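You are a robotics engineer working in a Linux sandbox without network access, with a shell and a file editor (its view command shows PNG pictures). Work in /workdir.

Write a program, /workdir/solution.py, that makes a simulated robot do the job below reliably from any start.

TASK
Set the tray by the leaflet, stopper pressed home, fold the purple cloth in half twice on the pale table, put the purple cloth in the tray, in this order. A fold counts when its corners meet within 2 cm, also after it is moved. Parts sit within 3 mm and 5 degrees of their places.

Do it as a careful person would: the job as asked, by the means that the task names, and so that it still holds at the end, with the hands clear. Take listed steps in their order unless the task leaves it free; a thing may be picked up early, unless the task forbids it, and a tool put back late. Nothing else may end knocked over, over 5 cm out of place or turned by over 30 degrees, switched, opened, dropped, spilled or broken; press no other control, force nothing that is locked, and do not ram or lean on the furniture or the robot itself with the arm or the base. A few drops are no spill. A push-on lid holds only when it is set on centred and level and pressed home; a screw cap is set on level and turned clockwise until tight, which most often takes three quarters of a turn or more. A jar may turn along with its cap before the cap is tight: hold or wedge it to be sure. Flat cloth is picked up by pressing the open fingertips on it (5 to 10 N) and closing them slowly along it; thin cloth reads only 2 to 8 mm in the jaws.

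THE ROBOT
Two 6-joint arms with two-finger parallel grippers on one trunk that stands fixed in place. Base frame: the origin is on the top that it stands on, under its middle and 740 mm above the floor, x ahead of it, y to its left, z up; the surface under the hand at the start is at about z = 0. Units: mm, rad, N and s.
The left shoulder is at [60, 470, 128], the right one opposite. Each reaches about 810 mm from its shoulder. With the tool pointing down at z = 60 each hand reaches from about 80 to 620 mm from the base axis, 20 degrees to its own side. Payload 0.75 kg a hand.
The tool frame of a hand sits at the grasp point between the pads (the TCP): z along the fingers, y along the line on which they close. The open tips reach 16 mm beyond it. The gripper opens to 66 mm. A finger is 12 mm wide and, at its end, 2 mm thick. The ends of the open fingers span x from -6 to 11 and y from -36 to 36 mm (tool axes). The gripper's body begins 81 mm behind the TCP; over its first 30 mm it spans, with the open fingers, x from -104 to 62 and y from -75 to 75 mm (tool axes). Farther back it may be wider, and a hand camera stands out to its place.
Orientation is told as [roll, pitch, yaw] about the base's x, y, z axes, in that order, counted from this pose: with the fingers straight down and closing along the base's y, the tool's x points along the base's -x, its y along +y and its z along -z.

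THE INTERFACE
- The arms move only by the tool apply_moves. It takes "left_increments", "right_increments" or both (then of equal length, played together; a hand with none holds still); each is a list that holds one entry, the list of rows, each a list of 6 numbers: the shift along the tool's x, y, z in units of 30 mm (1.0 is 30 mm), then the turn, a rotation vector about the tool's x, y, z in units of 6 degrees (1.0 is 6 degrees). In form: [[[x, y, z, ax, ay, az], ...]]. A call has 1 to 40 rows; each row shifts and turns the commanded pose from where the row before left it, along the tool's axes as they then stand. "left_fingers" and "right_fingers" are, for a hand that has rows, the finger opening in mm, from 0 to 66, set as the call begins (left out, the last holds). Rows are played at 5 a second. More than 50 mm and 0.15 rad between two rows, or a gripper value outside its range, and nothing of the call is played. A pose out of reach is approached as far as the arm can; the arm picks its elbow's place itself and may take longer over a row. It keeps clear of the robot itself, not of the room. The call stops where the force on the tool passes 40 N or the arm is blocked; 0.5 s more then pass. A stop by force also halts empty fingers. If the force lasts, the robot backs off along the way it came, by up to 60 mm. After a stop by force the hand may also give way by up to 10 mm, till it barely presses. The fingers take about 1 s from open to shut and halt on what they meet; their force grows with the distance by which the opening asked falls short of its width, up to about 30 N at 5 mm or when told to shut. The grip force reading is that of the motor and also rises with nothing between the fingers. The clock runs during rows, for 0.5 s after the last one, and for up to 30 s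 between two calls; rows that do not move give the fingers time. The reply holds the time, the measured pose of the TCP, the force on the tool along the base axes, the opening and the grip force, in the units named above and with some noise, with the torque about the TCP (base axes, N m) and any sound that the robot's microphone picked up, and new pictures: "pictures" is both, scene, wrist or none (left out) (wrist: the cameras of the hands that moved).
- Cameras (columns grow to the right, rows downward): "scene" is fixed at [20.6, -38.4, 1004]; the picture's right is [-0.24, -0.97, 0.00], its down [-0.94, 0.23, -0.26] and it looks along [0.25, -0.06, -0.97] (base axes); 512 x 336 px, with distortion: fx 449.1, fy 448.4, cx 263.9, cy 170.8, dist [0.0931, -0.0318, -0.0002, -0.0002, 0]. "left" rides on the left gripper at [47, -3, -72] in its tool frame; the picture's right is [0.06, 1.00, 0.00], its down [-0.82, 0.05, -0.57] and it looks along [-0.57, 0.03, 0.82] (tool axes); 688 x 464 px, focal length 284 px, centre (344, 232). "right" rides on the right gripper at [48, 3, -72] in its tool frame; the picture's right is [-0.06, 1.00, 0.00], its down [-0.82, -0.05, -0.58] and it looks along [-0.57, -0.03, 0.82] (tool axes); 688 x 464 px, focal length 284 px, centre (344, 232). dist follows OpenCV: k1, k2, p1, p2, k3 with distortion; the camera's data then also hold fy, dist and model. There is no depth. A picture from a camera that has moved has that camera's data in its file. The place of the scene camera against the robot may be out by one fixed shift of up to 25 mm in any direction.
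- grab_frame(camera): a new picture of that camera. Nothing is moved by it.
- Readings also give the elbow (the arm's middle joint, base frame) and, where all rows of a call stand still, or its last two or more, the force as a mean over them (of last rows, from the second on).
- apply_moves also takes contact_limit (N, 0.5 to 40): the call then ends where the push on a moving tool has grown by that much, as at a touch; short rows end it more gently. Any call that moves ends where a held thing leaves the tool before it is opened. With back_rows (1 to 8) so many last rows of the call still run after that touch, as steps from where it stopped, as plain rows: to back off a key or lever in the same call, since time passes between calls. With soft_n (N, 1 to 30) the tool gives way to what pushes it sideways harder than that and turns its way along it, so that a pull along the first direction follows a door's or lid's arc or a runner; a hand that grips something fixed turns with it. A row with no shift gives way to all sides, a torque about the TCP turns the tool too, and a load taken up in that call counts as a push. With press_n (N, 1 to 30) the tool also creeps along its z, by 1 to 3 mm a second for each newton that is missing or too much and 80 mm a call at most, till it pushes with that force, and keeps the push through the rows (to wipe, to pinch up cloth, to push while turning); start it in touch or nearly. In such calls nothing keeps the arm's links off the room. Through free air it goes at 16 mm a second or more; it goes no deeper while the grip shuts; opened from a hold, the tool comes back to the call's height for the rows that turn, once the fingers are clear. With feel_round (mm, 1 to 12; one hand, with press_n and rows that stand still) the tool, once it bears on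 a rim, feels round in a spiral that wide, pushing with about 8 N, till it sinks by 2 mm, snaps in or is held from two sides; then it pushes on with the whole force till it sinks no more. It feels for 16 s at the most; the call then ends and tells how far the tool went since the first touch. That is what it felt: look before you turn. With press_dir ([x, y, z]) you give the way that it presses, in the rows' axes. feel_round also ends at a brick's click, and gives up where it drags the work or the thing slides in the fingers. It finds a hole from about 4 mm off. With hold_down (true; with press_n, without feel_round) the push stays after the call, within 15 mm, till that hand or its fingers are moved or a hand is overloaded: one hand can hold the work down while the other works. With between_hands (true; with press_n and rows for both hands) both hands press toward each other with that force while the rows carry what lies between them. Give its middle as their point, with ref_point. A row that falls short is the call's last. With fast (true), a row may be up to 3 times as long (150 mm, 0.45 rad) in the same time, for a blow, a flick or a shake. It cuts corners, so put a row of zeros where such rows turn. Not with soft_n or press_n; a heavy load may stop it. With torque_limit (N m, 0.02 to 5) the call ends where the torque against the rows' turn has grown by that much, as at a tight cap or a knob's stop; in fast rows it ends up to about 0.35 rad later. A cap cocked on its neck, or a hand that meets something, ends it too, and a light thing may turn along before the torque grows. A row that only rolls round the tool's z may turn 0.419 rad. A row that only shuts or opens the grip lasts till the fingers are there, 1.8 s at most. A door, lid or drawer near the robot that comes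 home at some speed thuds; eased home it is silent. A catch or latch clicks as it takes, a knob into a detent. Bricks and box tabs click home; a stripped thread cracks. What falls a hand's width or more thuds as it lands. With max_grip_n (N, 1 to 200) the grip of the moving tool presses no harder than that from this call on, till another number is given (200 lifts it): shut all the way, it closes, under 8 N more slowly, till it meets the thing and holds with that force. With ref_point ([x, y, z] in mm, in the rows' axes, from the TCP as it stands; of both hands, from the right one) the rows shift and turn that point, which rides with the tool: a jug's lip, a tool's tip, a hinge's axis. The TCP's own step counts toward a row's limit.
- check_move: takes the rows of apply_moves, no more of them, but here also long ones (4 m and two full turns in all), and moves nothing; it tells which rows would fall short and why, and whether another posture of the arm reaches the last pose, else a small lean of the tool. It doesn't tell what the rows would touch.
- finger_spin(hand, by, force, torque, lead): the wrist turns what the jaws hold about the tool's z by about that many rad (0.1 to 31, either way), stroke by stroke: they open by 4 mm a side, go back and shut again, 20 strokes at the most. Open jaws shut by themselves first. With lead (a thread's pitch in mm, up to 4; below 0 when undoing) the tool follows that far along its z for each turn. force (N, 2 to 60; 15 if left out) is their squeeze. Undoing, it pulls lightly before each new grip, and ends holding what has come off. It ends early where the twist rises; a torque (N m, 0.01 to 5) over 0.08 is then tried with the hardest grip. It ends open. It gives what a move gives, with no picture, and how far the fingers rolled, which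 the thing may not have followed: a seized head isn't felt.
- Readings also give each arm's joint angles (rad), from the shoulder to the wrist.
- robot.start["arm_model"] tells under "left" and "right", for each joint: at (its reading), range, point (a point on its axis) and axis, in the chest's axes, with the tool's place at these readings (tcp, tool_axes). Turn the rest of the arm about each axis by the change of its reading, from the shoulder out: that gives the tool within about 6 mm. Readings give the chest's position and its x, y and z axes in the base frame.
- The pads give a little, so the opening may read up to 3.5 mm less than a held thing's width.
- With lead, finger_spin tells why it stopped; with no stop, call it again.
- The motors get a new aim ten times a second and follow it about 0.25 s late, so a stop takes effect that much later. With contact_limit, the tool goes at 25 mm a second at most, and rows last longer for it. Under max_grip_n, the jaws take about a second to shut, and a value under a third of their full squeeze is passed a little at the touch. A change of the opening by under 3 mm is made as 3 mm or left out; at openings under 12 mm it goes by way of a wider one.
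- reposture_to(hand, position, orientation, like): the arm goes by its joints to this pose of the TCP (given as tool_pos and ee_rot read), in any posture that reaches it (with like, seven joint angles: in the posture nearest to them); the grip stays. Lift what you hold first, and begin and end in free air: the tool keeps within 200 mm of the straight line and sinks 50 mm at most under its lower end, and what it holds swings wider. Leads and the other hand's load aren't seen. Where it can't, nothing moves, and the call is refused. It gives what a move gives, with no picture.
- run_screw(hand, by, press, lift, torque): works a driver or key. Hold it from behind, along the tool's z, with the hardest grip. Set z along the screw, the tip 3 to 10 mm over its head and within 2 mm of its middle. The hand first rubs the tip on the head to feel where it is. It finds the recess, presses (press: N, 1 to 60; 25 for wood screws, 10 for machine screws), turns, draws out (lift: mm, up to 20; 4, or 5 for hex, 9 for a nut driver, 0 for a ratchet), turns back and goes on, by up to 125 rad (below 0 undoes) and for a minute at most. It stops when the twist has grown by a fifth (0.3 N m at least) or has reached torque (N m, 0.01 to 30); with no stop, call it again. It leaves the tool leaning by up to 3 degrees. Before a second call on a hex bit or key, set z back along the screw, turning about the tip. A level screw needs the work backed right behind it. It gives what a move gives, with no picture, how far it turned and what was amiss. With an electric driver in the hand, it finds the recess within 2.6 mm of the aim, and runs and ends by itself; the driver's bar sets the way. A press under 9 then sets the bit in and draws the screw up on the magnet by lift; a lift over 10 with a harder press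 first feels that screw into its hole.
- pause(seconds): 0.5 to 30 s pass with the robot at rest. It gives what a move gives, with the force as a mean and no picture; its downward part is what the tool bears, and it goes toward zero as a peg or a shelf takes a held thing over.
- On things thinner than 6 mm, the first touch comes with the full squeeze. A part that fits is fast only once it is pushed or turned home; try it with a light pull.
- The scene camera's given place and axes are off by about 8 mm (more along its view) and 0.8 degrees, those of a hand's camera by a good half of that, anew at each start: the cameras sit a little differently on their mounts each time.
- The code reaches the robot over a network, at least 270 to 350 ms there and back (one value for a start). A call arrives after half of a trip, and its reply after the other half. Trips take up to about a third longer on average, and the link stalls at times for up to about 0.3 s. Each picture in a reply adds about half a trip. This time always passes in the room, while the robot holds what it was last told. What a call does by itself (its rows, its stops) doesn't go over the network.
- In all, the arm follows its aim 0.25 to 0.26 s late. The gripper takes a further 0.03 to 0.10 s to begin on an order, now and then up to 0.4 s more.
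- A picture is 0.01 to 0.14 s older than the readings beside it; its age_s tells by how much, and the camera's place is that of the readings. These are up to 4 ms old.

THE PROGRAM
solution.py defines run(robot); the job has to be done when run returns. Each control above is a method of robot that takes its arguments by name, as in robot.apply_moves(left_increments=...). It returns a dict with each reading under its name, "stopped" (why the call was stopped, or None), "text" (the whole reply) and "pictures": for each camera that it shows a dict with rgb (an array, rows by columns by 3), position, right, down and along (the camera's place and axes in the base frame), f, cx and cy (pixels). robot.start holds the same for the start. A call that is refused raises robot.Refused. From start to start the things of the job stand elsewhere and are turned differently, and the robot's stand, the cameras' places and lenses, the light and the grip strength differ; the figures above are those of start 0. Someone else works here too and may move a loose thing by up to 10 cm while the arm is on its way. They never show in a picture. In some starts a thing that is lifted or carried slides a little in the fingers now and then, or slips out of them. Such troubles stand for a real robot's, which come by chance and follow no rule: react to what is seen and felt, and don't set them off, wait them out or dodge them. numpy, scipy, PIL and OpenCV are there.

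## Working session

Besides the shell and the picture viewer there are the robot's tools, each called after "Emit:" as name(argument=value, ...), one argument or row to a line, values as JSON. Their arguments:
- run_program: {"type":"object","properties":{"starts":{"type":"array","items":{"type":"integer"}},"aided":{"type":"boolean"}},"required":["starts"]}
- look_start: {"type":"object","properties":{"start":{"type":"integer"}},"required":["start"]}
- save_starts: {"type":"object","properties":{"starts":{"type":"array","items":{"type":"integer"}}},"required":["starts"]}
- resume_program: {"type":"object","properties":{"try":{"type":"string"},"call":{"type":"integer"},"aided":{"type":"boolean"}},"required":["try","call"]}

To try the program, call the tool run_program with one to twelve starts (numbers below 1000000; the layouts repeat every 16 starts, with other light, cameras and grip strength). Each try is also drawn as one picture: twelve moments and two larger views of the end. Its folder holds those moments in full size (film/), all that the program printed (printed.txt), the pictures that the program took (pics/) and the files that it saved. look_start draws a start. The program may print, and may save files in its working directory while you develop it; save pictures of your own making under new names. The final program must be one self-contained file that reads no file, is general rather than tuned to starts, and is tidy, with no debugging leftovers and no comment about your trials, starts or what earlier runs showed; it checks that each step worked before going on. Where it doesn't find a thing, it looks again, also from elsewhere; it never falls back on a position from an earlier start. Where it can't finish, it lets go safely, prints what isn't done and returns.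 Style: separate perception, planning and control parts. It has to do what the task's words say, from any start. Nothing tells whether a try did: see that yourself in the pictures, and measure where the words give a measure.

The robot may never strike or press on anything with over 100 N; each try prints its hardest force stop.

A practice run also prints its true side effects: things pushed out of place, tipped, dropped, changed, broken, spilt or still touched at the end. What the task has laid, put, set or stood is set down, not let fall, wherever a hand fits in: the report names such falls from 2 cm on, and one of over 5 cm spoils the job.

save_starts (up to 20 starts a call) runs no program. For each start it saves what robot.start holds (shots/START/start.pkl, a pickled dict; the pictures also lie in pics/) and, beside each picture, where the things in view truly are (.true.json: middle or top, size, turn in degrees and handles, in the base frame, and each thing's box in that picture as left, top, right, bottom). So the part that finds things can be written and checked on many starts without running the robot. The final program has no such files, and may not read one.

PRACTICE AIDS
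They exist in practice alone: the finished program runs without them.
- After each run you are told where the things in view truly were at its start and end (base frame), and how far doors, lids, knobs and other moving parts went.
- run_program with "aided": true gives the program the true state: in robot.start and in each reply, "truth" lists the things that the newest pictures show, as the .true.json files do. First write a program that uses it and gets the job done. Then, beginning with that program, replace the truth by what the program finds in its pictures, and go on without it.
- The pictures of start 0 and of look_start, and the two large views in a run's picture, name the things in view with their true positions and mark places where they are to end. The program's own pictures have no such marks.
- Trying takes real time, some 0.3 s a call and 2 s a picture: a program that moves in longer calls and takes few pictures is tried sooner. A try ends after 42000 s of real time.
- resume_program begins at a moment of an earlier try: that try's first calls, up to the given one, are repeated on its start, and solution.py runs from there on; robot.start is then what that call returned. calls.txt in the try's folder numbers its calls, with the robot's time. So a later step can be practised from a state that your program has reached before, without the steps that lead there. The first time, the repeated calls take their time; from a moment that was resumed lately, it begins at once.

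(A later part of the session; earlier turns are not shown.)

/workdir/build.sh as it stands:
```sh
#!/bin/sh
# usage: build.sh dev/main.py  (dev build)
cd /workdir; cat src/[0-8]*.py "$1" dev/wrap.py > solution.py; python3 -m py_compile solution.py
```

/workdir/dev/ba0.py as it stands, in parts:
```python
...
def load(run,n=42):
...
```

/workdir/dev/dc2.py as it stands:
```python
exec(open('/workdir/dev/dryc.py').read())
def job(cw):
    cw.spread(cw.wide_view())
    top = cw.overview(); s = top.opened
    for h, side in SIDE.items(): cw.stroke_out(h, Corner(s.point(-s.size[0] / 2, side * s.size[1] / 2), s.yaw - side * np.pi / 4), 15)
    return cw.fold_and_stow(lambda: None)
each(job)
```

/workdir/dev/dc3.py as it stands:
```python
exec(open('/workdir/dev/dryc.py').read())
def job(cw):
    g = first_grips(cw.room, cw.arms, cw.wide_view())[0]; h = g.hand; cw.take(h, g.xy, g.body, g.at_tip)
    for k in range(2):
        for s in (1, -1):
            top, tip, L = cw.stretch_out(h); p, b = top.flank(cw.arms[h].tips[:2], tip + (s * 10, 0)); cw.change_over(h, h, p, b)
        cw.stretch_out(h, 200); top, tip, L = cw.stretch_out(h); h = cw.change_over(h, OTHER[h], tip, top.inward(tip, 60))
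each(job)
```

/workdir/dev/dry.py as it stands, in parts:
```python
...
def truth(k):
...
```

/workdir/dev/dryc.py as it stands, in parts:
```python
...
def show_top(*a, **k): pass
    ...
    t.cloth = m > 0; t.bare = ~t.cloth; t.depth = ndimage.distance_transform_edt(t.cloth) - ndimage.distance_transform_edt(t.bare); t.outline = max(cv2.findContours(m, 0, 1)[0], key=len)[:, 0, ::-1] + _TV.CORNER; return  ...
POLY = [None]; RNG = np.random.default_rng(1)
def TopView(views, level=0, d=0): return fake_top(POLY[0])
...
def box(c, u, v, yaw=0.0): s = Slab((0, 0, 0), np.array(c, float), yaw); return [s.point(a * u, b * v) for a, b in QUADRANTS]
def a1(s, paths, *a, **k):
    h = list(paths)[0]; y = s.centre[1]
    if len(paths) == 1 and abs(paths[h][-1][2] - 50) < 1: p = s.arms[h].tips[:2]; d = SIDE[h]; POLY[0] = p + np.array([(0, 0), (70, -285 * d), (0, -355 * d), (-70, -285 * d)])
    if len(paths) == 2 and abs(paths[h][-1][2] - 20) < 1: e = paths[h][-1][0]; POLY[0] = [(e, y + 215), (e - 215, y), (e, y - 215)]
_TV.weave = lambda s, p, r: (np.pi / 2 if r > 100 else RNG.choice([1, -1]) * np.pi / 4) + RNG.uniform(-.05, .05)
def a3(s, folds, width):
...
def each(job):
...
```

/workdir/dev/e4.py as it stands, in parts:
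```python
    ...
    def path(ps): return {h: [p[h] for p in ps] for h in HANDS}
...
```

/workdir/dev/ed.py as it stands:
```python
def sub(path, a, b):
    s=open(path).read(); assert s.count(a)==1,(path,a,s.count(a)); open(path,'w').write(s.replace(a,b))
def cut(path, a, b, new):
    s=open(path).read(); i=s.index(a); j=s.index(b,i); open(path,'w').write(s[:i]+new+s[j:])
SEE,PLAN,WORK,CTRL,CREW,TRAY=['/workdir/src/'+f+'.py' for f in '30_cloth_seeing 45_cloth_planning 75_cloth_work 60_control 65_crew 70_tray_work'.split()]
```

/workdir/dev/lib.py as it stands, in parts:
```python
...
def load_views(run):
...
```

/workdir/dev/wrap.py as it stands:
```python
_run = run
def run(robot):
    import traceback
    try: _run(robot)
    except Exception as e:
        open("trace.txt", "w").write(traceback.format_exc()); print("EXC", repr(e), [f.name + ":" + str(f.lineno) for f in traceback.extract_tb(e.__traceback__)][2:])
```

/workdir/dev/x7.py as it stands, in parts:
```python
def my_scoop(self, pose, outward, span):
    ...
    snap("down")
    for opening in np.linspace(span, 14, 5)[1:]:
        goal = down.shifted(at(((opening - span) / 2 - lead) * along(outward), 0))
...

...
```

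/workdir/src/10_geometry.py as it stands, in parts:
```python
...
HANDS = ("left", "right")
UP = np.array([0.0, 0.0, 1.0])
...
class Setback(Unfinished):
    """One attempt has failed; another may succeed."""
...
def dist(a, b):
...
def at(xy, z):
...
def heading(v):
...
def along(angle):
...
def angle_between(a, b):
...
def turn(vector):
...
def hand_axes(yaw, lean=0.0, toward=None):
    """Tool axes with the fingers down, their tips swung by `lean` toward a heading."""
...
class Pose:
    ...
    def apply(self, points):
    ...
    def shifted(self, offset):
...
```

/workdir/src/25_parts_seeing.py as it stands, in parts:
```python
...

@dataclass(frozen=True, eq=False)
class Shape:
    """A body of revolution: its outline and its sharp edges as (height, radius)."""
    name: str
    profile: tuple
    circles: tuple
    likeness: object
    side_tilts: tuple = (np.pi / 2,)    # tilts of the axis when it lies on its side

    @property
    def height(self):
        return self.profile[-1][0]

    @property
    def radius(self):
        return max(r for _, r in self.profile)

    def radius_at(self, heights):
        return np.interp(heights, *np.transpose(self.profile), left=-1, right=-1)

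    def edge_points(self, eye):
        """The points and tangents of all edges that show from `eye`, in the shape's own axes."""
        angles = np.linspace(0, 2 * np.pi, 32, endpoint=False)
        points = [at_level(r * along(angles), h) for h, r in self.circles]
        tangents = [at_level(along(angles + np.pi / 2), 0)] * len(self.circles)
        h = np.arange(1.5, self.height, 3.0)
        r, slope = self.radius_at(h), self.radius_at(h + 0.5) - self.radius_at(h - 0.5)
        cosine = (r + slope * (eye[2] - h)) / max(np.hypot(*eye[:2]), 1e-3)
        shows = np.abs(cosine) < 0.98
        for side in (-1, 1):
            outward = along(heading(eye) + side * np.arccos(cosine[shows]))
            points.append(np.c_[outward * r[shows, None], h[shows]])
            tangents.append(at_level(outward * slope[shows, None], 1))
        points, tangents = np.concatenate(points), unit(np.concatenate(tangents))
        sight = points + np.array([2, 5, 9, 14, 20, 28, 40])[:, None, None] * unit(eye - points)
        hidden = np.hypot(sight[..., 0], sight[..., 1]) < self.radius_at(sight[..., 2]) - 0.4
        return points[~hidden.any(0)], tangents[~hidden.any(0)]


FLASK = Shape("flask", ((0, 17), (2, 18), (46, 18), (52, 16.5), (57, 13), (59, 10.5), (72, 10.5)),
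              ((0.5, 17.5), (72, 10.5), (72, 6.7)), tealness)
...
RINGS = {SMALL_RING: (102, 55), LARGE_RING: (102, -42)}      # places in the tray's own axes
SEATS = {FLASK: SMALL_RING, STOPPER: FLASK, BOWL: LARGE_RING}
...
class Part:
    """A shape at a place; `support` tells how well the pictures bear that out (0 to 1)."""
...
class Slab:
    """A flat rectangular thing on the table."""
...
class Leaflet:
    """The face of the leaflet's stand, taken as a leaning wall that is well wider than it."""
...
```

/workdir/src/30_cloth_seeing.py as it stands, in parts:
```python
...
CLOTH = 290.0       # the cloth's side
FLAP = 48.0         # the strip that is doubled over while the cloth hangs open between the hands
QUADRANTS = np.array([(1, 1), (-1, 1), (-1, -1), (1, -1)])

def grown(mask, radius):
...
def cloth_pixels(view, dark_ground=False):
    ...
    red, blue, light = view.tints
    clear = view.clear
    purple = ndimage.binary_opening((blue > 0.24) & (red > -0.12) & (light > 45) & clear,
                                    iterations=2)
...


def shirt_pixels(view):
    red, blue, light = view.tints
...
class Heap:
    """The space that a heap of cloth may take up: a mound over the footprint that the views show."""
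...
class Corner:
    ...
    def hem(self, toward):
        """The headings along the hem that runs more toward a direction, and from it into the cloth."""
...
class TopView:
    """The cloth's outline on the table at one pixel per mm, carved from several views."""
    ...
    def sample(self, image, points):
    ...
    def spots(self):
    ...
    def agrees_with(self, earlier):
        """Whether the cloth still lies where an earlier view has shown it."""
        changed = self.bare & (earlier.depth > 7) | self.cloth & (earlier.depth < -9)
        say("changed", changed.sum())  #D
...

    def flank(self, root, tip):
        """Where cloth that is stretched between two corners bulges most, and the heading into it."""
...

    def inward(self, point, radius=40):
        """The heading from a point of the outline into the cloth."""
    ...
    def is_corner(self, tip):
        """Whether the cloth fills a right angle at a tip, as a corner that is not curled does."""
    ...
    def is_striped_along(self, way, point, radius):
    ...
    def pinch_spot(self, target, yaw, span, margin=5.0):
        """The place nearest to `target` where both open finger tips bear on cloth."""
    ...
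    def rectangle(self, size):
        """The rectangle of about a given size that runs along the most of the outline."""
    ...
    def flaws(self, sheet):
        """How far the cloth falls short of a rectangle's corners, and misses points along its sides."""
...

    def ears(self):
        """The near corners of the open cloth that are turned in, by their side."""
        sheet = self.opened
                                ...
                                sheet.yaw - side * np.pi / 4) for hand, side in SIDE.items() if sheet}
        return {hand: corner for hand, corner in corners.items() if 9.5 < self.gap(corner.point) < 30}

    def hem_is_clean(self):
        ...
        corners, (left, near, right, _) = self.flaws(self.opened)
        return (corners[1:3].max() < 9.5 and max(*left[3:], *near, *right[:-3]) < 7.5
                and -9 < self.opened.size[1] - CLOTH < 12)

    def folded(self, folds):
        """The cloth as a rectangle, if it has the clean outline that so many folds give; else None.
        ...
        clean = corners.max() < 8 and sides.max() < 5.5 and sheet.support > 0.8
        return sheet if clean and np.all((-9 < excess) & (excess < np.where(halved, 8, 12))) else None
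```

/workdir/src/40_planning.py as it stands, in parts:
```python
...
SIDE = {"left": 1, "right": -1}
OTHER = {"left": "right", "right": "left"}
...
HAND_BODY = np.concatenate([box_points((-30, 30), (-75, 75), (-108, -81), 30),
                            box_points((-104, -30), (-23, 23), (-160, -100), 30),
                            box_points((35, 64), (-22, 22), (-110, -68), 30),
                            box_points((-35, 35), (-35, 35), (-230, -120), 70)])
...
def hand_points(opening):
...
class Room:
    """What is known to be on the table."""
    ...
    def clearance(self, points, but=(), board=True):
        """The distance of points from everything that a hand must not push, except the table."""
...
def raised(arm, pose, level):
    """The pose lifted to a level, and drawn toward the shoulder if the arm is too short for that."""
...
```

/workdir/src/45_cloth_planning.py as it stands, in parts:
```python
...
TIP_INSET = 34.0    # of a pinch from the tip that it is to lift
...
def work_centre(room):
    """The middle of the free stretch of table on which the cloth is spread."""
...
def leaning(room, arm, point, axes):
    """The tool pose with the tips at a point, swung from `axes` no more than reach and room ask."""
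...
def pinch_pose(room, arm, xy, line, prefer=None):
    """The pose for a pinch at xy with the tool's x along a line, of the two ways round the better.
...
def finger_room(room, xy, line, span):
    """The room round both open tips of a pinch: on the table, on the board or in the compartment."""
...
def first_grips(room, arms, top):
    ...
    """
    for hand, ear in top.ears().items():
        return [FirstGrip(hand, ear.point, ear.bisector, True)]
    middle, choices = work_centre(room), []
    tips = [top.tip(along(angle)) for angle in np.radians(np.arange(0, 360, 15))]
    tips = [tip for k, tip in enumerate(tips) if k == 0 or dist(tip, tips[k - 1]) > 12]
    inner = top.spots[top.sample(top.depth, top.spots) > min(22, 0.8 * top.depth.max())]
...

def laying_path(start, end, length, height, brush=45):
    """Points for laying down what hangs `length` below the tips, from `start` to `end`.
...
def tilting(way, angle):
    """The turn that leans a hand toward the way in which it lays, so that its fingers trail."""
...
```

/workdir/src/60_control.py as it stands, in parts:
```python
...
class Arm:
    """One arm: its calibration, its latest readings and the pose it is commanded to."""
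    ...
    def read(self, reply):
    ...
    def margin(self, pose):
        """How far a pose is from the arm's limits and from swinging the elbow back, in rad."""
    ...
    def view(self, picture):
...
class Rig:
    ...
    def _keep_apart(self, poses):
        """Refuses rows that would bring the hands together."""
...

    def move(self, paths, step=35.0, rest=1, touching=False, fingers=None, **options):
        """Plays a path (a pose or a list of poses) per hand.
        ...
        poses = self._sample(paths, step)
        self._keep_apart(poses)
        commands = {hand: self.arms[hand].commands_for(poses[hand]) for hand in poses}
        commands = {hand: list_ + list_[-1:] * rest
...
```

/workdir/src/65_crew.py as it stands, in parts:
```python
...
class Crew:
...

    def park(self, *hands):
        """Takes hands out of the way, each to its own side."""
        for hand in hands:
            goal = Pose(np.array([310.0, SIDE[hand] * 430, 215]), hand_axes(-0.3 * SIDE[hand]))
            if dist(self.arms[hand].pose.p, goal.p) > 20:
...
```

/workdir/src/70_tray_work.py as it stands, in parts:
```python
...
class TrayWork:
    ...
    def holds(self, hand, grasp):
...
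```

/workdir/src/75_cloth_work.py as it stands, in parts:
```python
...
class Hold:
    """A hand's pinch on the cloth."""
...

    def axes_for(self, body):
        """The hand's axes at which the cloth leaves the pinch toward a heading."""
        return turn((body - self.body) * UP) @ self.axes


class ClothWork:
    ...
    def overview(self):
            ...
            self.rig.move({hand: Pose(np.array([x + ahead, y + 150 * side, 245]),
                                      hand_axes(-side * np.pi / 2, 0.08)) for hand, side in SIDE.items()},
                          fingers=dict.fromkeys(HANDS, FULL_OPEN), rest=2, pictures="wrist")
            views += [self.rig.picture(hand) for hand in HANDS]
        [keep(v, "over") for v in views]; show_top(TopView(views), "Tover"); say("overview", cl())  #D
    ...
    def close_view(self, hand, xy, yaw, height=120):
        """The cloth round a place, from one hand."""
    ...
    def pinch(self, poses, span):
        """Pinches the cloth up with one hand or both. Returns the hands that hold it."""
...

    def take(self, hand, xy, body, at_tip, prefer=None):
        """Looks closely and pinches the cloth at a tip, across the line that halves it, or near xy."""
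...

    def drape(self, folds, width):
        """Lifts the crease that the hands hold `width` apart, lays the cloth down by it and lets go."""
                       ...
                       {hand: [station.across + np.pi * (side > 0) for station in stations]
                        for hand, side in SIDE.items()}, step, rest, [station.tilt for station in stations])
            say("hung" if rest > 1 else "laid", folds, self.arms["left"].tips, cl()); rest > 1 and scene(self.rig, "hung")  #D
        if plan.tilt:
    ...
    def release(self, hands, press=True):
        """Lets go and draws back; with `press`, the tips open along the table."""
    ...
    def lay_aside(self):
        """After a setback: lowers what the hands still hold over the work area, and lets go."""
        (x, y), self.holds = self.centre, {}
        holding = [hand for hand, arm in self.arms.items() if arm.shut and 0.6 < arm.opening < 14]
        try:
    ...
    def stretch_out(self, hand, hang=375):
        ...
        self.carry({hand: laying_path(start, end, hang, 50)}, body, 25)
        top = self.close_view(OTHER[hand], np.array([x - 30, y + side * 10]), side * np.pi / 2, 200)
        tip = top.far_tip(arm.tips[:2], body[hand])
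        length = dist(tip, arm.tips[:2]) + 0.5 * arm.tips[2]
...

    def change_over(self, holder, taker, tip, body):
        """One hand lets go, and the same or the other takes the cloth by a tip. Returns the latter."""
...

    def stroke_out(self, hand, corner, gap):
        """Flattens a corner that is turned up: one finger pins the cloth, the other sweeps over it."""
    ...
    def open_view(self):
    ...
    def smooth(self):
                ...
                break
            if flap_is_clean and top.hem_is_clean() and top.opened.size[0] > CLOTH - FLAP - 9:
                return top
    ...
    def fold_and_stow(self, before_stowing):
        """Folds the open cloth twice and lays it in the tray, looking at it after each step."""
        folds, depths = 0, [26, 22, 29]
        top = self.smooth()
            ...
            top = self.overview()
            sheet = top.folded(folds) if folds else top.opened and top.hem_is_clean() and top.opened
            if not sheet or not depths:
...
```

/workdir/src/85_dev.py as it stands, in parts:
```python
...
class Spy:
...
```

View /workdir/v/a.png

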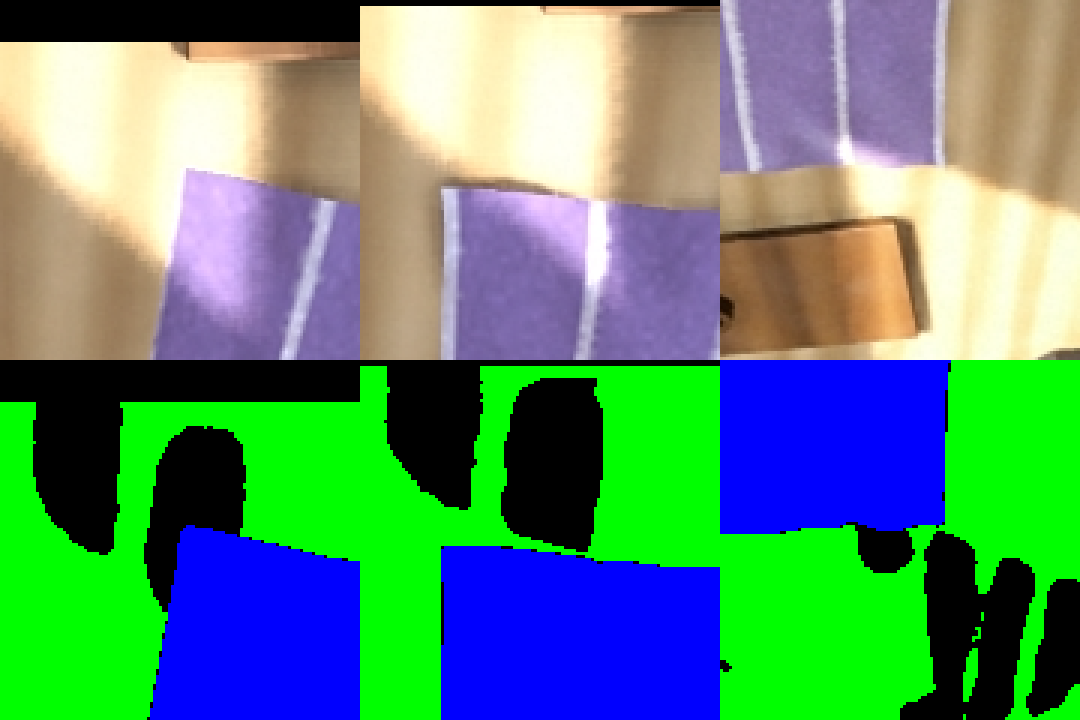

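```bash
cd /workdir && cp -r src /tmp/src_bak_059 && python3 - <<'EOF'
exec(open('dev/ed.py').read())
# ---- seeing
cut(SEE,'    clear = view.clear\n    purple','def shirt_pixels','''    glare = grown(~grown(view.rgb[..., 1] < 250, 6), 6)
    sunlit = (view.rgb[..., 2] > 248) & (blue + view.cast[1] > 0.08) & (red > 0.04)
    clear = view.clear & ~glare
    purple = ndimage.binary_opening(((blue > 0.24) & (red > -0.12) & (light > 45) | sunlit) & clear,
                                    iterations=2)
    cloth = grown(purple, 12) & (blue > 0.0) & (red > -0.15) & clear
    if dark_ground and purple.any():
        cloth &= light > np.where(purple, 0.4, 0.6) * np.median(light[purple])
    cloth = ndimage.binary_propagation(purple & cloth, mask=ndimage.binary_opening(cloth))
    wood = (blue < -0.04) & (red > 0.04) & (light > 50)
    return cloth, view.clear & ~cloth & (dark_ground | wood | glare)


''')
sub(SEE,'self.cloth & (earlier.depth < -9)','self.cloth & (earlier.depth < -25)')
cut(SEE,'    def flank(','    def inward(','')
sub(SEE,'''    def ears(self):
        """The near corners of the open cloth that are turned in, by their side."""''','''    def ears(self, least=EAR):
        """The near corners of the open cloth that are turned in, by their side."""''')
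sub(SEE,'if 9.5 < self.gap(corner.point) < 30}','if least < self.gap(corner.point) < 30}')
sub(SEE,'corners[1:3].max() < 9.5','corners[1:3].max() < EAR')
sub(SEE,'QUADRANTS = ','EAR = 12.0          # a corner that falls short by more than this is turned in, not just wrinkled\nQUADRANTS = ')
cut(SEE,'    def folded(self, folds):','        return sheet if clean and','''    def folded(self, folds, leniency=0.0):
        """The cloth as a rectangle, if it has the clean outline that so many folds give; else None.

        Layers that miss each other make a folded side too long, by half of what they miss.
        """
        halved = np.array([folds > 1, True])
        size = CLOTH / (1 + halved)
        sheet = self.rectangle(size)
        (corners, sides), excess = self.flaws(sheet), sheet.size[:2] - size
        say("sheet", folds, sheet.centre, excess, np.degrees(sheet.yaw), sheet.support, corners, sides.max(1), spread())  #D
        clean = (corners.max() < 9 + 5 * leniency and sides.max() < 4.5 + 2.5 * leniency
                 and sheet.support > 0.88 - 0.18 * leniency)
''')
sub(SEE,'np.where(halved, 8, 12)','np.where(halved, 8 + 2 * leniency, 12)')

# ---- planning
cut(PLAN,'@dataclass\nclass FirstGrip','def laying_path','''@dataclass
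class Grip:
    """A place at which the cloth is to be pinched, and the heading from there into it."""
    xy: np.ndarray
    body: float
    at_tip: bool = True

    @property
    def spot(self):
        return self.xy + TIP_INSET * self.at_tip * along(self.body)


def grip_merit(room, arm, grip):
    """Rates how well a hand gets at a grip: 0 is ideal, None is not possible."""
    gap = finger_room(room, grip.spot, grip.body, 44)
    if gap < 12 + 8 * grip.at_tip:
        return None
    try:
        pose = pinch_pose(room, arm, grip.spot, grip.body)[0]
    except Setback:
        return None
    return min(gap - 30, 0) / 20 - angle_between(pose.R[:, 2], -UP)


def first_grips(room, arms, top):
    """Hands and grips by which cloth in any state can be lifted, the tip that sticks out most first.

    A corner that is tucked under comes before all: spread from there by the hand of the other
    side, it ends up turned upward.
    """
    middle, heart, choices = work_centre(room), top.spots.mean(0), []
    for hand, ear in top.ears().items():
        grip = Grip(ear.point, ear.bisector)
        choices += [(20.4, OTHER[hand], grip), (20.0, hand, grip)]
    tips = [top.tip(along(angle)) for angle in np.radians(np.arange(0, 360, 15))]
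    tips = [tip for k, tip in enumerate(tips) if k == 0 or dist(tip, tips[k - 1]) > 12]
    inner = top.spots[top.sample(top.depth, top.spots) > min(22, 0.8 * top.depth.max())]
    grips = [(dist(tip, heart) / 20 + top.is_corner(tip), Grip(tip, top.inward(tip, 60))) for tip in tips]
    grips += [(-dist(spot, middle) / 300, Grip(spot, room.tray.yaw + quarter * np.pi / 2, False))
              for spot in inner[::len(inner) // 40 + 1] for quarter in (0, 1)]
    choices += [(worth, "left" if grip.xy[1] > middle[1] else "right", grip) for worth, grip in grips]
    merits = [grip_merit(room, arms[hand], grip) for _, hand, grip in choices]
    order = sorted((-choices[k][0] - merit, k) for k, merit in enumerate(merits) if merit is not None)
    return [choices[k][1:] for _, k in order]


def corner_grip(top, tip, toward):
    """The grip for a flap's crease on one hem of a corner; the tip itself if that hem is not straight."""
    corner = top.corner(tip)
    way, inward = corner.hem(toward)
    line = corner.point + (FLAP + np.arange(-20, 21, 4))[:, None] * along(way)
    say("hem", top.sample(top.depth, line), top.sample(top.depth, [corner.point]))  #D
    if np.abs(top.sample(top.depth, line)).max() > 8:
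        return Grip(tip, top.inward(tip, 60))
    return Grip(corner.point + FLAP * along(way), inward, False)


def crowding(width):
    """How far two hands that face each other have to lean back, to work so close together."""
    return 0.4 * (width < 240)


''')

# ---- work
sub(WORK,'''    def axes_for(self, body):
        """The hand's axes at which the cloth leaves the pinch toward a heading."""
        return turn((body - self.body) * UP) @ self.axes
''','''    def axes_for(self, body, lean=0.0):
        """The hand's axes at which the cloth leaves the pinch toward a heading, leaning back from it."""
        return tilting(body, -lean) @ turn((body - self.body) * UP) @ self.axes
''')
cut(WORK,'    def take(self, hand, xy','    def drape(','''    def make_way(self, holder, xy):
        """Leans a hand that holds the cloth back from a place at which the other hand is to work."""
        arm = self.arms[holder]
        lean = 1.3 * crowding(dist(arm.tips[:2], xy))
        if lean and holder in self.holds:
            axes = tilting(heading(arm.tips[:2] - xy), lean) @ hand_axes(arm.pose.yaw)
            self.rig.move({holder: leaning(self.room, arm, arm.tips, axes)})

    def take(self, hand, grip):
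        """Looks closely and pinches the cloth; a tip is pinched across the line that halves it."""
        arm, body, prefer = self.arms[hand], grip.body, None if grip.at_tip else grip.body
        self.make_way(OTHER[hand], grip.spot)
        for span in (40, 44, 50, 56):
            yaw = pinch_pose(self.room, arm, grip.spot, body, prefer)[1]
            top = self.close_view(hand, grip.xy + 25 * grip.at_tip * along(body), yaw)
            if grip.at_tip:
                grip = Grip(top.tip(-along(body), grip.xy), body)
            spot = top.pinch_spot(grip.spot, body, span, 5 if grip.at_tip else 7)
            xy = grip.xy; show_top(top, "aim", [spot], box=(max(0, int(xy[0]) - 90), max(0, int(xy[0]) - 90) + 180, int(xy[1]) - 90, int(xy[1]) + 90))  #D
            if finger_room(self.room, spot, body, span) < 10:
                break
            pose, prefer = pinch_pose(self.room, arm, spot, body, yaw)
            self.make_way(OTHER[hand], spot)
            if self.pinch({hand: pose}, span):
                self.holds[hand] = Hold(hand_axes(prefer), body, span)
                return
        raise Setback("the cloth cannot be pinched up")

    def carry(self, paths, bodies, step=20, rest=1, tilts=None, lean=0.0):
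        """Moves the pinches through points; the cloth is to leave them toward the given headings."""
        poses = {}
        for hand, points in paths.items():
            axes = [self.holds[hand].axes_for(body, lean) for body in np.broadcast_to(bodies[hand], len(points))]
            poses[hand] = [leaning(self.room, self.arms[hand], point, tilt @ upright)
                           for point, upright, tilt in zip(points, axes, tilts or itertools.repeat(np.eye(3)))]
        self.rig.move(poses, step=step, rest=rest)
        say("holding", [(h, self.arms[h].opening, self.arms[h].grip) for h in paths])  #D
        if any(self.arms[hand].opening < 1.0 for hand in paths):
            raise Setback("the cloth has slipped out of the fingers")

''')
sub(WORK,'''                        for hand, side in SIDE.items()}, step, rest, [station.tilt for station in stations])
''','''                        for hand, side in SIDE.items()},
                       step, rest, [station.tilt for station in stations], 0.0 if folds else crowding(width))
''')
sub(WORK,'''        top = self.close_view(OTHER[hand], np.array([x - 30, y + side * 10]), side * np.pi / 2, 200)
''','''        stand = np.array([x - 30, y + side * min(10, hang - 290)])
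        top = self.close_view(OTHER[hand], stand, side * np.pi / 2, 200)
''')
cut(WORK,'    def change_over(','    def stroke_out(','''    def change_over(self, holder, grip):
        """One hand lets go, and the other takes the cloth. Returns the latter."""
        self.release([holder], False)
        self.crew.park(holder)
        self.take(OTHER[holder], grip)
        return OTHER[holder]

    def lay_diagonal(self, hand, ahead):
        """Lays the cloth that is held near two opposite corners down ahead (1) or back (-1).

        Frees one hand. Returns a view and the tip that the cloth trails, a corner between those two.
        """
        other, side, (x, y) = OTHER[hand], SIDE[hand], self.centre
        width = dist(self.arms[hand].tips, self.arms[other].tips)
        lanes = {hand: y + side * width / 2, other: y - side * width / 2}
        bodies = {hand: -side * (np.pi / 2 + 0.33 * ahead), other: side * (np.pi / 2 + 0.83 * ahead)}
        start, end = (115, x + 130) if ahead > 0 else (x + 150, x - 130)
        self.carry({name: [at((x, lane), 260)] for name, lane in lanes.items()}, bodies, 25, 4,
                   lean=crowding(width))
        self.carry({name: laying_path(np.array([start, lanes[name]]), np.array([end, lanes[name]]), 210, height)
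                    for name, height in ((hand, 20), (other, 42))}, bodies, lean=crowding(width))
        self.release([hand], False)
        stand = np.array([x - 70 * ahead, y + side * max(15, 170 - width / 2)])
        top = self.close_view(hand, stand, -side * (np.pi / 2 - 0.97 * ahead), 200)
        return top, top.tip((-ahead, 0))

    def open_out(self, hand, top, tip):
        """From a line, takes the two ends of a crease along the stripes and lays the cloth open by it.

        If the second end does not show, the same hand takes the cloth by a new tip and False is returned.
        """
        other, corner = OTHER[hand], top.corner(tip)
        way = 0.0 if top.is_striped_along(corner.hem(0.0)[1], tip, 80) else np.pi
        first = corner_grip(top, tip, way)
        self.take(other, first)
        self.holds[other].body = corner.hem(way)[1]
        top, tip = self.lay_diagonal(hand, np.cos(way))
        second = corner_grip(top, tip, SIDE[hand] * np.pi / 2)
        reach = dist(top.corner(tip).point, self.arms[other].tips[:2])
        show_top(top, "Tpair", [second.xy]); say("pair", reach, "sm"[int(way > 1)] + "ht"[first.at_tip] + "ht"[second.at_tip] + "x="[int(top.is_striped_along(second.body, tip, 80))] * (not second.at_tip), cl())  #D
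        if second.at_tip or not (215 < reach < 315 and top.is_striped_along(second.body, tip, 80)):
            self.change_over(other, Grip(tip, top.inward(tip, 60)))
            return False
        self.take(hand, second)
        sure = reach > 245 and not first.at_tip
        self.drape(0, min(CLOTH - 26, np.inf if sure else dist(self.arms[hand].tips, self.arms[other].tips)))
        return True

    def spread(self, top):
        """Goes hand over hand until the cloth lies in a long line, and opens it out from there."""
        grips = first_grips(self.room, self.arms, top)
        if not grips:
            raise Setback("the cloth lies where the fingers cannot take it")
        hand, grip = grips[self.misses % len(grips)]
        self.misses += 1
        show_top(top, "Tfirst", [grip.xy]); say("SPREAD", self.misses, hand, grip.xy, grip.at_tip, len(grips), cl())  #D
        self.crew.park(OTHER[hand])
        self.take(hand, grip)
        enough = 305
        for _ in range(10):
            top, tip, length = self.stretch_out(hand)
            self.misses = 0
            if length < enough:
                hand, enough = self.change_over(hand, Grip(tip, top.inward(tip, 60))), max(enough - 35, 235)
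            elif self.open_out(hand, top, tip):
                return
            else:
                enough = 270
        raise Setback("no two corners of the cloth can be found")

''')
sub(WORK,'''            for hand, ear in top.ears().items():
                self.stroke_out(hand, ear, top.gap(ear.point))
            if top.ears():
                top = self.open_view()
''','''            blunt = top.ears(0.8 * EAR)
            for hand, corner in blunt.items():
                self.stroke_out(hand, corner, top.gap(corner.point))
            if blunt:
                top = self.open_view()
''')
sub(WORK,'CLOTH - FLAP - 9','CLOTH - FLAP - 13')
sub(WORK,'np.linspace(span, 14, 5)[1:]','np.linspace(span, 14, 4)[1:]')
sub(WORK,'[26, 22, 29]','[18, 15, 20]')
sub(WORK,'top.folded(folds) if folds','top.folded(folds, 1.0) if folds')
sub(WORK,'''        (x, y), self.holds = self.centre, {}
''','''        (x, y), self.holds = self.centre, {}
''')

# ---- hands apart
sub(CTRL,'''    def move(self, paths, step=35.0, rest=1, touching=False, fingers=None, **options):''','''    def move(self, paths, step=35.0, rest=1, touching=False, fingers=None, parting=False, **options):''')
sub(CTRL,'''        self._keep_apart(poses)
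''','''        if not parting:
            self._keep_apart(poses)
''')
sub(CREW,'''    def park(self, *hands):
        """Takes hands out of the way, each to its own side."""
        for hand in hands:
''','''    def step_aside(self, hand):
        """Slides a hand that stands close to the other one toward its own side."""
        arm = self.arms[hand]
        if cdist(*(each.pose.apply(HAND_BODY) for each in self.arms.values())).min() < 50:
            goal = raised(arm, arm.pose.shifted((0, SIDE[hand] * 70, 0)), 90)
            if arm.margin(goal) > 0.02 and self.room.clearance(goal.apply(hand_points(arm.opening))).min() > 10:
                self.rig.move({hand: goal}, step=20, parting=True)

    def park(self, *hands):
        """Takes hands out of the way, each to its own side."""
        for hand in hands:
            self.step_aside(hand)
''')
EOF
cat dev/x7.py dev/x1.py
```

```text
def my_scoop(self, pose, outward, span):
    V = DEV["V"]; arm = self.arms["right"]
    def snap(tag):
        keep(self.rig.look("left"), "side"); say(tag, arm.opening, arm.tips, arm.force, cl())
    edge = pose.apply(TIPS)
    self.crew.travel("left", tips_at(at(edge[:2] + (-15, 135), 30), hand_axes(-np.pi / 2, 0.95)), opening=66)
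    anchor, lead = pose.apply(TIPS)[:2] - span / 2 * along(outward), 0.0
    snap("before")
    down = self.touch_down({"right": pose}, span)["right"]
    snap("down")
    for opening in np.linspace(span, 14, 5)[1:]:
        goal = down.shifted(at(((opening - span) / 2 - lead) * along(outward), 0))
        self.rig.move({"right": goal}, fingers={"right": opening}, touching=True)
        creep = (arm.tips[:2] - anchor) @ along(outward) - arm.opening / 2
        lead = np.clip(lead + 0.7 * creep, -4, 6)
        snap("step %.1f" % creep)
    goal = goal.shifted(at(-4 * along(outward), 0))
    self.rig.move({"right": goal}, fingers={"right": 0}, touching=True, rest=4)
    snap("shut")
    self.rig.fingers({"right": 0}, rows=2)
    self.lift_off({"right": arm.pose})
    snap("lifted"); say("scooped", arm.opening, spread())
    self.crew.park("left")

def trial(crew, cw):
    DEV["V"] = V = nextvar([dict(depth=31), dict(depth=15), dict(depth=20)])
    ClothWork.scoop = my_scoop
    top = cw.overview(); sheet = top.folded(2) or top.rectangle(np.array([145, 145.]))
    cw.stow(top, sheet, V["depth"]) and cw.is_stowed()

def run(robot): state(robot, {880: ("059_start75", trial), 851: ("056_start45", trial)})
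def state(robot, runs):
    c = robot.start["clock"]; key = min(runs, key=lambda k: abs(k - c)); run, job = runs[key]
    robot = Spy(robot); crew = resumed_crew(robot, run); job(crew, ClothWork(crew))
def nextvar(V):
    f = "/workdir/dev/counter"; k = int(open(f).read()); open(f, "w").write(str(k + 1)); say("VARIANT", k, V[k % len(V)]); return V[k % len(V)]
```

```bash
cd /workdir && python3 - <<'EOF'
exec(open('dev/ed.py').read())
D='dev/dryc.py'
sub(D,"POLY[0] = p + np.array([(0, 0), (70, -285 * d), (0, -355 * d), (-70, -285 * d)])","L = LEN[0]; POLY[0] = p + np.array([(0, 0), (70, (70 - L) * d), (0, -L * d), (-70, (70 - L) * d)] if LEN[1] else [(0, 0), (40, (90 - L) * d), (22, -L * d), (-22, -L * d), (-40, (90 - L) * d)])")
sub(D,"e = paths[h][-1][0]; POLY[0] = [(e, y + 215), (e - 215, y), (e, y - 215)]","e = paths[h][-1][0]; w = LEN[0] / 2 + 38; POLY[0] = [(e, y + w), (e - max(w, 200) * np.sign(e - 250), y), (e, y - w)]; WEAVE[0] = -SIDE[h] * np.sign(e - 250) * np.pi / 4")
sub(D,"POLY = [None];","POLY = [None]; LEN = [355, 1]; WEAVE = [np.pi / 4];")
sub(D,"RNG.choice([1, -1]) * np.pi / 4)","WEAVE[0])")
open('dev/dc3.py','w').write('''exec(open('/workdir/dev/dryc.py').read())
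def job(cw):
    out = []
    for L, broad in eval(sys.argv[3]):
      for h in HANDS:
        for m in (1, -1):
            LEN[:] = L, broad; x, y = cw.centre; POLY[0] = box((x, y), 100, 100); cw.crew.park(*HANDS)
            cw.take(h, Grip(np.array([x - 100, y + 100 * SIDE[h]]), -SIDE[h] * np.pi / 4))
            top, tip, l = cw.stretch_out(h); WEAVE[0] = -SIDE[h] * m * np.pi / 4
            r = cw.open_out(h, top, tip); out.append(int(r))
            if not r: cw.release([h])
    return out
each(job)
''')
EOF
(python3 dev/dc3.py "range(0,16,2)" q "[(355,1),(235,0)]" > /tmp/a.txt 2>&1 & python3 dev/dc3.py "range(1,16,2)" q "[(355,1),(215,0)]" > /tmp/b.txt 2>&1; wait); cut -c1-420 /tmp/a.txt /tmp/b.txt
```

```text
0 ok [1, 1, 1, 1, 0, 1, 1, 0] [275. -35.] 4290 [43, 11] []
2 ok [1, 1, 1, 1, 1, 1, 0, 1] [275.  -5.] 4545 [42, 15] []
4 ok [1, 1, 1, 1, 1, 0, 1, 1] [275. -50.] 4413 [41, 6] [['open_out', 'change_over', 'take', 'pinch', 'fingers', ('left', 'table', array([310., -49., -70.]))]]
6 ok [1, 1, 1, 1, 1, 0, 1, 1] [275.   5.] 4572 [40, 13] []
8 ok [1, 1, 1, 1, 1, 1, 1, 1] [275.   0.] 4723 [42, 25] []
10 ok [1, 1, 1, 1, 1, 0, 0, 0] [275. -10.] 4138 [40, 15] []
12 ok [1, 1, 1, 1, 1, 0, 1, 1] [275. -60.] 4422 [43, 6] [['open_out', 'lay_diagonal', 'release', 'fingers', ('right', 'tray', array([ 405., -220.,   20.]))]]
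14 ok [1, 1, 1, 1, 0, 0, 0, 1] [270.6 -10. ] 4054 [42, 17] []
1 ok [1, 1, 1, 1, 0, 1, 1, 0] [275.  -5.] 4415 [43, 17] []
3 ok [1, 1, 1, 1, 0, 0, 0, 0] [275. -10.] 4103 [42, 18] []
5 ok [1, 1, 1, 1, 0, 0, 1, 0] [275. -55.] 4164 [43, 12] []
7 ok [1, 1, 1, 1, 1, 0, 0, 1] [275.  20.] 4402 [42, 21] []
9 ok [1, 1, 1, 1, 0, 0, 0, 0] [275.  20.] 4117 [42, 14] []
11 ok [1, 1, 1, 1, 1, 0, 1, 0] [275.  10.] 4445 [42, 25] []
13 ok [1, 1, 1, 1, 0, 0, 0, 1] [275.   0.] 4248 [42, 17] []
15 ok [1, 1, 1, 1, 1, 1, 0, 0] [275. -10.] 4412 [42, 11] []
```

```bash
cd /workdir && cat > dev/i3.py <<'EOF'
exec(open('/workdir/dev/lib.py').read())
def say(*a): pass
st = pickle.load(open("/workdir/shots/0/start.pkl", "rb")); arms = {h: Arm(h, st) for h in HANDS}
ims=[]
for d in sorted(glob.glob('runs/05[69]_start*')+glob.glob('runs/048_start*')):
    run=d[5:]
    if not os.path.exists(d+'/room.pkl'): continue
    f=sorted(glob.glob(d+'/d*_Tfirst.png'))
    if not f: continue
    n=int(f[0].split('/')[-1][1:4]); r=pickle.load(open(d+'/room.pkl','rb'))
    vs=[v for v in load_views(run) if n-19<int(v.name[1:].split('_')[0])<n and 'survey' in v.name]
    shirt = Heap.__new__(Heap); shirt.tree = cKDTree(r["shirt"])
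    room = Room(Leaflet(*r["leaflet"]), Slab(*r["tray"]), Slab(*r["board"]), shirt, None, {s: Part(s, *r["parts"][s.name]) for s in [*SEATS, *RINGS]})
    t0=time.time(); top=TopView(vs); t1=time.time(); g=first_grips(room,arms,top); h,g0=g[0]
    C=np.array(vs[-1].truth['purple cloth']['own_corners']); dd=np.linalg.norm(C[:,:2]-g0.xy,axis=1)
    print(run,h,fmt(g0.xy),g0.at_tip,'corner',dd.argmin(),round(dd.min()),round(t1-t0,1),round(time.time()-t1,1))
    im=top.rgb[:,:,::-1].copy()
    for k,c in enumerate(C): p=(c[:2]-top.CORNER).astype(int)[::-1]; cv2.circle(im,tuple(p),3,(0,255,0),-1)
    cv2.drawMarker(im,tuple((g0.xy-top.CORNER).astype(int)[::-1]),(0,0,255),1,12,2)
    c=(top.spots.mean(0)-top.CORNER).astype(int); ims.append(cv2.resize(np.pad(im,((150,150),(150,150),(0,0)))[c[0]:c[0]+300,c[1]:c[1]+300][::-1,::-1],None,fx=.6,fy=.6))
sheet(ims,8)
EOF
python3 dev/i3.py; python3 dev/dc2.py "range(0,16,3)" q | cut -c1-300
```

```text
048_start33 right [393 -72] True corner 0 67 1.7 0.4
048_start41 right [355 -20.6] True corner 1 9 1.6 0.4
048_start42 right [355 -28.2] True corner 2 7 1.7 0.5
048_start46 right [354 -129] True corner 1 7 1.7 0.5
048_start48 left [369 93] True corner 3 5 1.8 0.5
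048_start53 right [338 -150] True corner 1 5 1.9 0.4
056_start33 right [245 -37] True corner 3 26 1.7 0.6
056_start36 right [299 -133] True corner 1 4 1.8 0.4
056_start39 right [417 -13.5] True corner 0 35 1.9 0.5
056_start41 right [352 -20.7] True corner 1 11 1.8 0.5
056_start42 right [515 -84] True corner 0 97 1.7 0.4
056_start45 left [342 99] True corner 3 8 1.7 0.4
059_start38 right [374 -104] True corner 1 2 1.6 0.4
059_start46 right [354 -129] True corner 1 7 1.5 0.5
059_start64 left [268 9.8] True corner 2 3 1.5 0.5
059_start66 right [348 -88] True corner 1 2 1.5 0.4
059_start67 left [333 120] True corner 3 10 1.5 0.3
059_start72 left [372 68] True corner 3 5 1.5 0.3
059_start75 left [330 195] True corner 3 13 1.5 0.4
0 ok None [275. -35.] 2012 [20, 1] [['fold', 'drape', 'carry', ('left', 'pole', array([141.,  63., 140.]))], ['stow', 'stroke_down', ('right', 'tray', array([ 314., -404.,   13.]))]]
3 ok None [275. -10.] 2021 [23, 9] []
6 ok None [275.   5.] 2019 [20, 7] [['fold', 'drape', 'carry', ('right', 'pole', array([142., -71., 125.]))], ['stroke_out', ('right', 'tray', array([ 216., -130.,  -13.]))]]
9 ok None [275.  20.] 2026 [22, 9] []
12 ok None [275. -60.] 2017 [24, 9] []
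15 ok None [275. -10.] 2016 [23, 9] []
```

View /workdir/v/a.png

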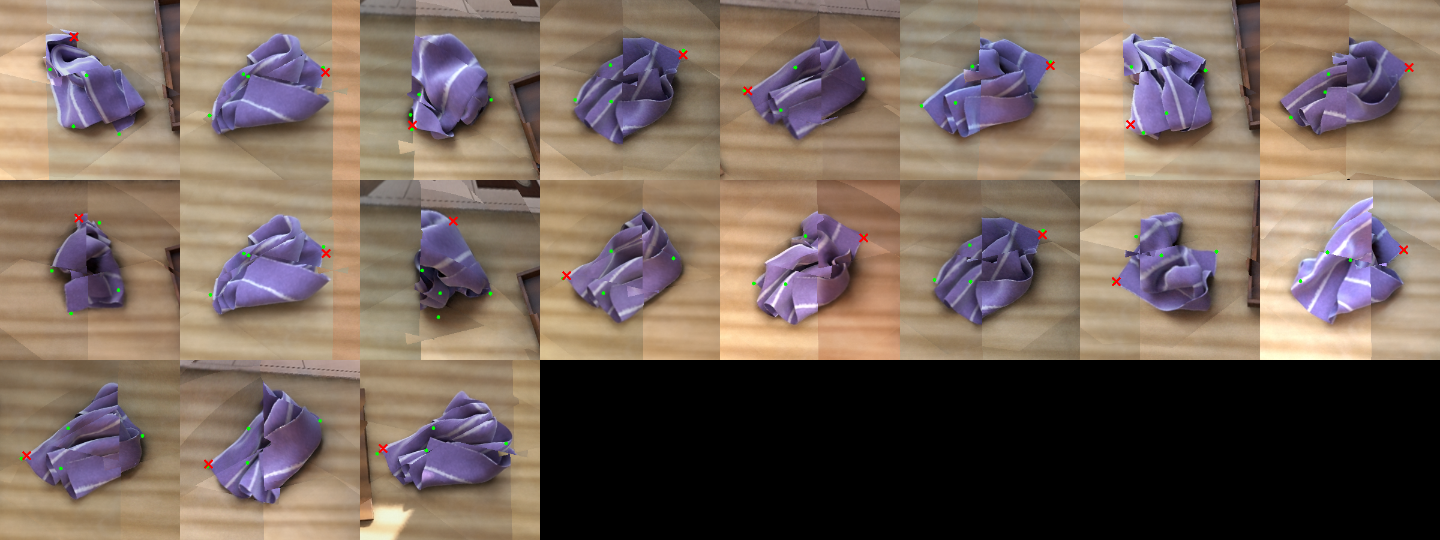

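```bash
cd /workdir && grep -h -B2 -A1 "\[stop\]" runs/059_start{66,67,46}/log.txt | cut -c1-330; cat runs/059_start66/printed.txt | tail -5
```

```text
534 t=1484 holding ((left 1.8 33) (right 2 33.2))
534 t=1484 hung 0 [84 111 276] cloth (109 108 54) (76 156 242) (66 -111 274) (73 -109 178) open 0.14 top 301
536 t=1490   [stop] stopped in row 21 (right hand): the held thing left the tool; the commanded pose is now the measured one ()
536 t=1490 SETBACK a move was cut short: stopped in row 21 (right hand): the held thing left the tool; the commanded pose is now the measured one
--
237 t=594 line right 305 cloth (250 -337 63) (242 -223 9) (198 -82 4) (196 -87 2) open 0.33 top 67
251 t=622 pinch (left) 40 (([2.5 -1.0 0.3] 6.7)) 8 (2.2) (1.9)
252 t=625   [stop] stopped in row 4 (left hand): the held thing left the tool; the commanded pose is now the measured one ()
252 t=625 SETBACK a move was cut short: stopped in row 4 (left hand): the held thing left the tool; the commanded pose is now the measured one
--
330 t=876 line left 365 cloth (248 107 8) (282 -47 19) (214 183 1) (246 320 66) open 0.46 top 66
330 t=876 hem [1.3 1.0 0.4 -1.1 -0.6 -1.7 -2.6 -3.9 -4.9 -6.1 -7.6] [-12.4]
339 t=899   [stop] stopped in row 4 (right hand): the held thing left the tool; the commanded pose is now the measured one ()
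340 t=901 pinch (right) 40 (([0.8 1.4 2.0] 12.3)) 9.7 (1.1) (0)
--
468 t=1227 opened [313 -10.1] [236 292] 0.859 0.873 [4.4 10.2 1.9 3.7] 1.82 6.31 2.54
468 t=1227 SPREAD 1 left [193 134] True 1 cloth (197 -157 1) (387 -151 4) (389 143 2) (201 139 1) open 0.78 top 27
478 t=1253   [stop] stopped in row 4 (left hand): the held thing left the tool; the commanded pose is now the measured one ()
479 t=1254 pinch (left) 40 (([0.7 -1.8 0.8] 11.9)) 9.6 (1.5) (0.4)
--
271 t=747 hem [-2.5 -2.5 -1.8 -1.0 -1.1 0.4 1.3 1.4 1.4 1.7 2.1] [-9.2]
271 t=747 pair 265 cloth (375 87 1) (405 153 13) (221 -54 9) (378 -147 7) open 0.48 top 56
281 t=765   [stop] stopped in row 4 (right hand): the held thing left the tool; the commanded pose is now the measured one ()
282 t=767 pinch (right) 40 (([1.9 1.4 0.8] 8.2)) 6.6 (0) (0)
Not done: folding the cloth and putting it in the tray (the cloth is not folded twice and in the tray).
```

```bash
cd /workdir && python3 - <<'EOF'
exec(open('dev/ed.py').read())
sub(PLAN,'''    grips = [(dist(tip, heart) / 20 + top.is_corner(tip), Grip(tip, top.inward(tip, 60))) for tip in tips]
''','''    grips = [(dist(tip, heart) / 20 - abs(tip[0] - middle[0]) / 100, Grip(tip, top.inward(tip, 60)))
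             for tip in tips]
''')
EOF
python3 dev/i3.py
```

```text
048_start33 right [280 -188] True corner 2 63 1.7 0.4
048_start41 left [271 169] True corner 3 12 1.5 0.4
048_start42 right [334 -72] True corner 2 46 1.5 0.5
048_start46 left [262 53] True corner 3 16 1.5 0.4
048_start48 left [369 93] True corner 3 5 1.6 0.4
048_start53 left [281 57] True corner 3 14 1.6 0.4
056_start33 right [245 -37] True corner 3 26 1.5 0.4
056_start36 left [249 76] True corner 3 35 1.5 0.4
056_start39 right [269 -84] True corner 1 29 1.5 0.4
056_start41 left [268 169] True corner 3 15 1.5 0.4
056_start42 right [396 -144] True corner 1 3 1.5 0.4
056_start45 left [342 99] True corner 3 8 1.5 0.4
059_start38 left [264 73] True corner 3 34 1.6 0.3
059_start46 left [261 52] True corner 3 17 1.5 0.5
059_start64 left [268 9.8] True corner 2 3 1.5 0.4
059_start66 left [286 98] True corner 3 17 1.5 0.3
059_start67 left [333 120] True corner 3 10 1.5 0.3
059_start72 left [319 23.5] True corner 2 58 1.5 0.3
059_start75 left [292 182] True corner 3 36 1.6 0.3
```

```bash
cd /workdir && python3 - <<'EOF'
exec(open('dev/ed.py').read())
sub(PLAN,'''    grips = [(dist(tip, heart) / 20 - abs(tip[0] - middle[0]) / 100, Grip(tip, top.inward(tip, 60)))
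             for tip in tips]
''','''    grips = [(np.linalg.norm((tip - heart) / (28, 20)), Grip(tip, top.inward(tip, 60))) for tip in tips]
''')
EOF
python3 dev/i3.py
```

```text
048_start33 right [280 -188] True corner 2 63 1.5 0.4
048_start41 left [271 169] True corner 3 12 1.5 0.4
048_start42 right [355 -28.2] True corner 2 7 1.7 0.5
048_start46 right [354 -129] True corner 1 7 1.6 0.4
048_start48 left [369 93] True corner 3 5 1.6 0.4
048_start53 left [281 57] True corner 3 14 1.6 0.4
056_start33 right [245 -37] True corner 3 26 1.6 0.4
056_start36 left [249 76] True corner 3 35 1.5 0.3
056_start39 right [269 -84] True corner 1 29 1.5 0.4
056_start41 left [268 169] True corner 3 15 1.5 0.4
056_start42 right [396 -144] True corner 1 3 1.5 0.4
056_start45 left [342 99] True corner 3 8 1.5 0.4
059_start38 right [374 -104] True corner 1 2 1.5 0.3
059_start46 right [354 -129] True corner 1 7 1.6 0.5
059_start64 left [268 9.8] True corner 2 3 1.6 0.5
059_start66 left [286 98] True corner 3 17 1.5 0.3
059_start67 left [333 120] True corner 3 10 1.5 0.3
059_start72 left [372 68] True corner 3 5 1.5 0.3
059_start75 left [330 195] True corner 3 13 1.5 0.3
```

```bash
cd /workdir && python3 - <<'EOF'
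exec(open('dev/ed.py').read())
sub(PLAN,'''    grips = [(np.linalg.norm((tip - heart) / (28, 20)), Grip(tip, top.inward(tip, 60))) for tip in tips]
''','''    grips = [(dist(tip, heart) / 20, Grip(tip, top.inward(tip, 60))) for tip in tips]
''')
sub(PLAN,'''    middle, heart, choices = work_centre(room), top.spots.mean(0), []
''','''    middle, depths, choices = work_centre(room), top.sample(top.depth, top.spots), []
''')
sub(PLAN,'''    inner = top.spots[top.sample(top.depth, top.spots) > min(22, 0.8 * top.depth.max())]
''','''    heart, inner = top.spots[np.argmax(depths)], top.spots[depths > min(22, 0.8 * depths.max())]
''')
sub(PLAN,"dist(tip, heart) / 20","np.linalg.norm((tip - heart) / (28, 20))")
EOF
python3 dev/i3.py; ./build.sh src/90_main.py
```

```text
048_start33 right [280 -188] True corner 2 63 1.5 0.4
048_start41 left [271 169] True corner 3 12 1.5 0.4
048_start42 right [355 -28.2] True corner 2 7 1.5 0.4
048_start46 left [262 53] True corner 3 16 1.5 0.4
048_start48 left [369 93] True corner 3 5 1.5 0.4
048_start53 left [281 57] True corner 3 14 1.5 0.4
056_start33 right [348 -36] True corner 0 8 1.5 0.4
056_start36 left [249 76] True corner 3 35 1.5 0.3
056_start39 right [269 -84] True corner 1 29 1.5 0.4
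056_start41 left [268 169] True corner 3 15 1.5 0.4
056_start42 right [396 -144] True corner 1 3 1.5 0.4
056_start45 left [342 99] True corner 3 8 1.5 0.4
059_start38 left [264 73] True corner 3 34 1.5 0.3
059_start46 left [261 52] True corner 3 17 1.5 0.5
059_start64 left [268 9.8] True corner 2 3 1.5 0.4
059_start66 left [286 98] True corner 3 17 1.5 0.3
059_start67 left [333 120] True corner 3 10 1.5 0.3
059_start72 left [372 68] True corner 3 5 1.5 0.3
059_start75 left [330 195] True corner 3 13 1.5 0.3
```

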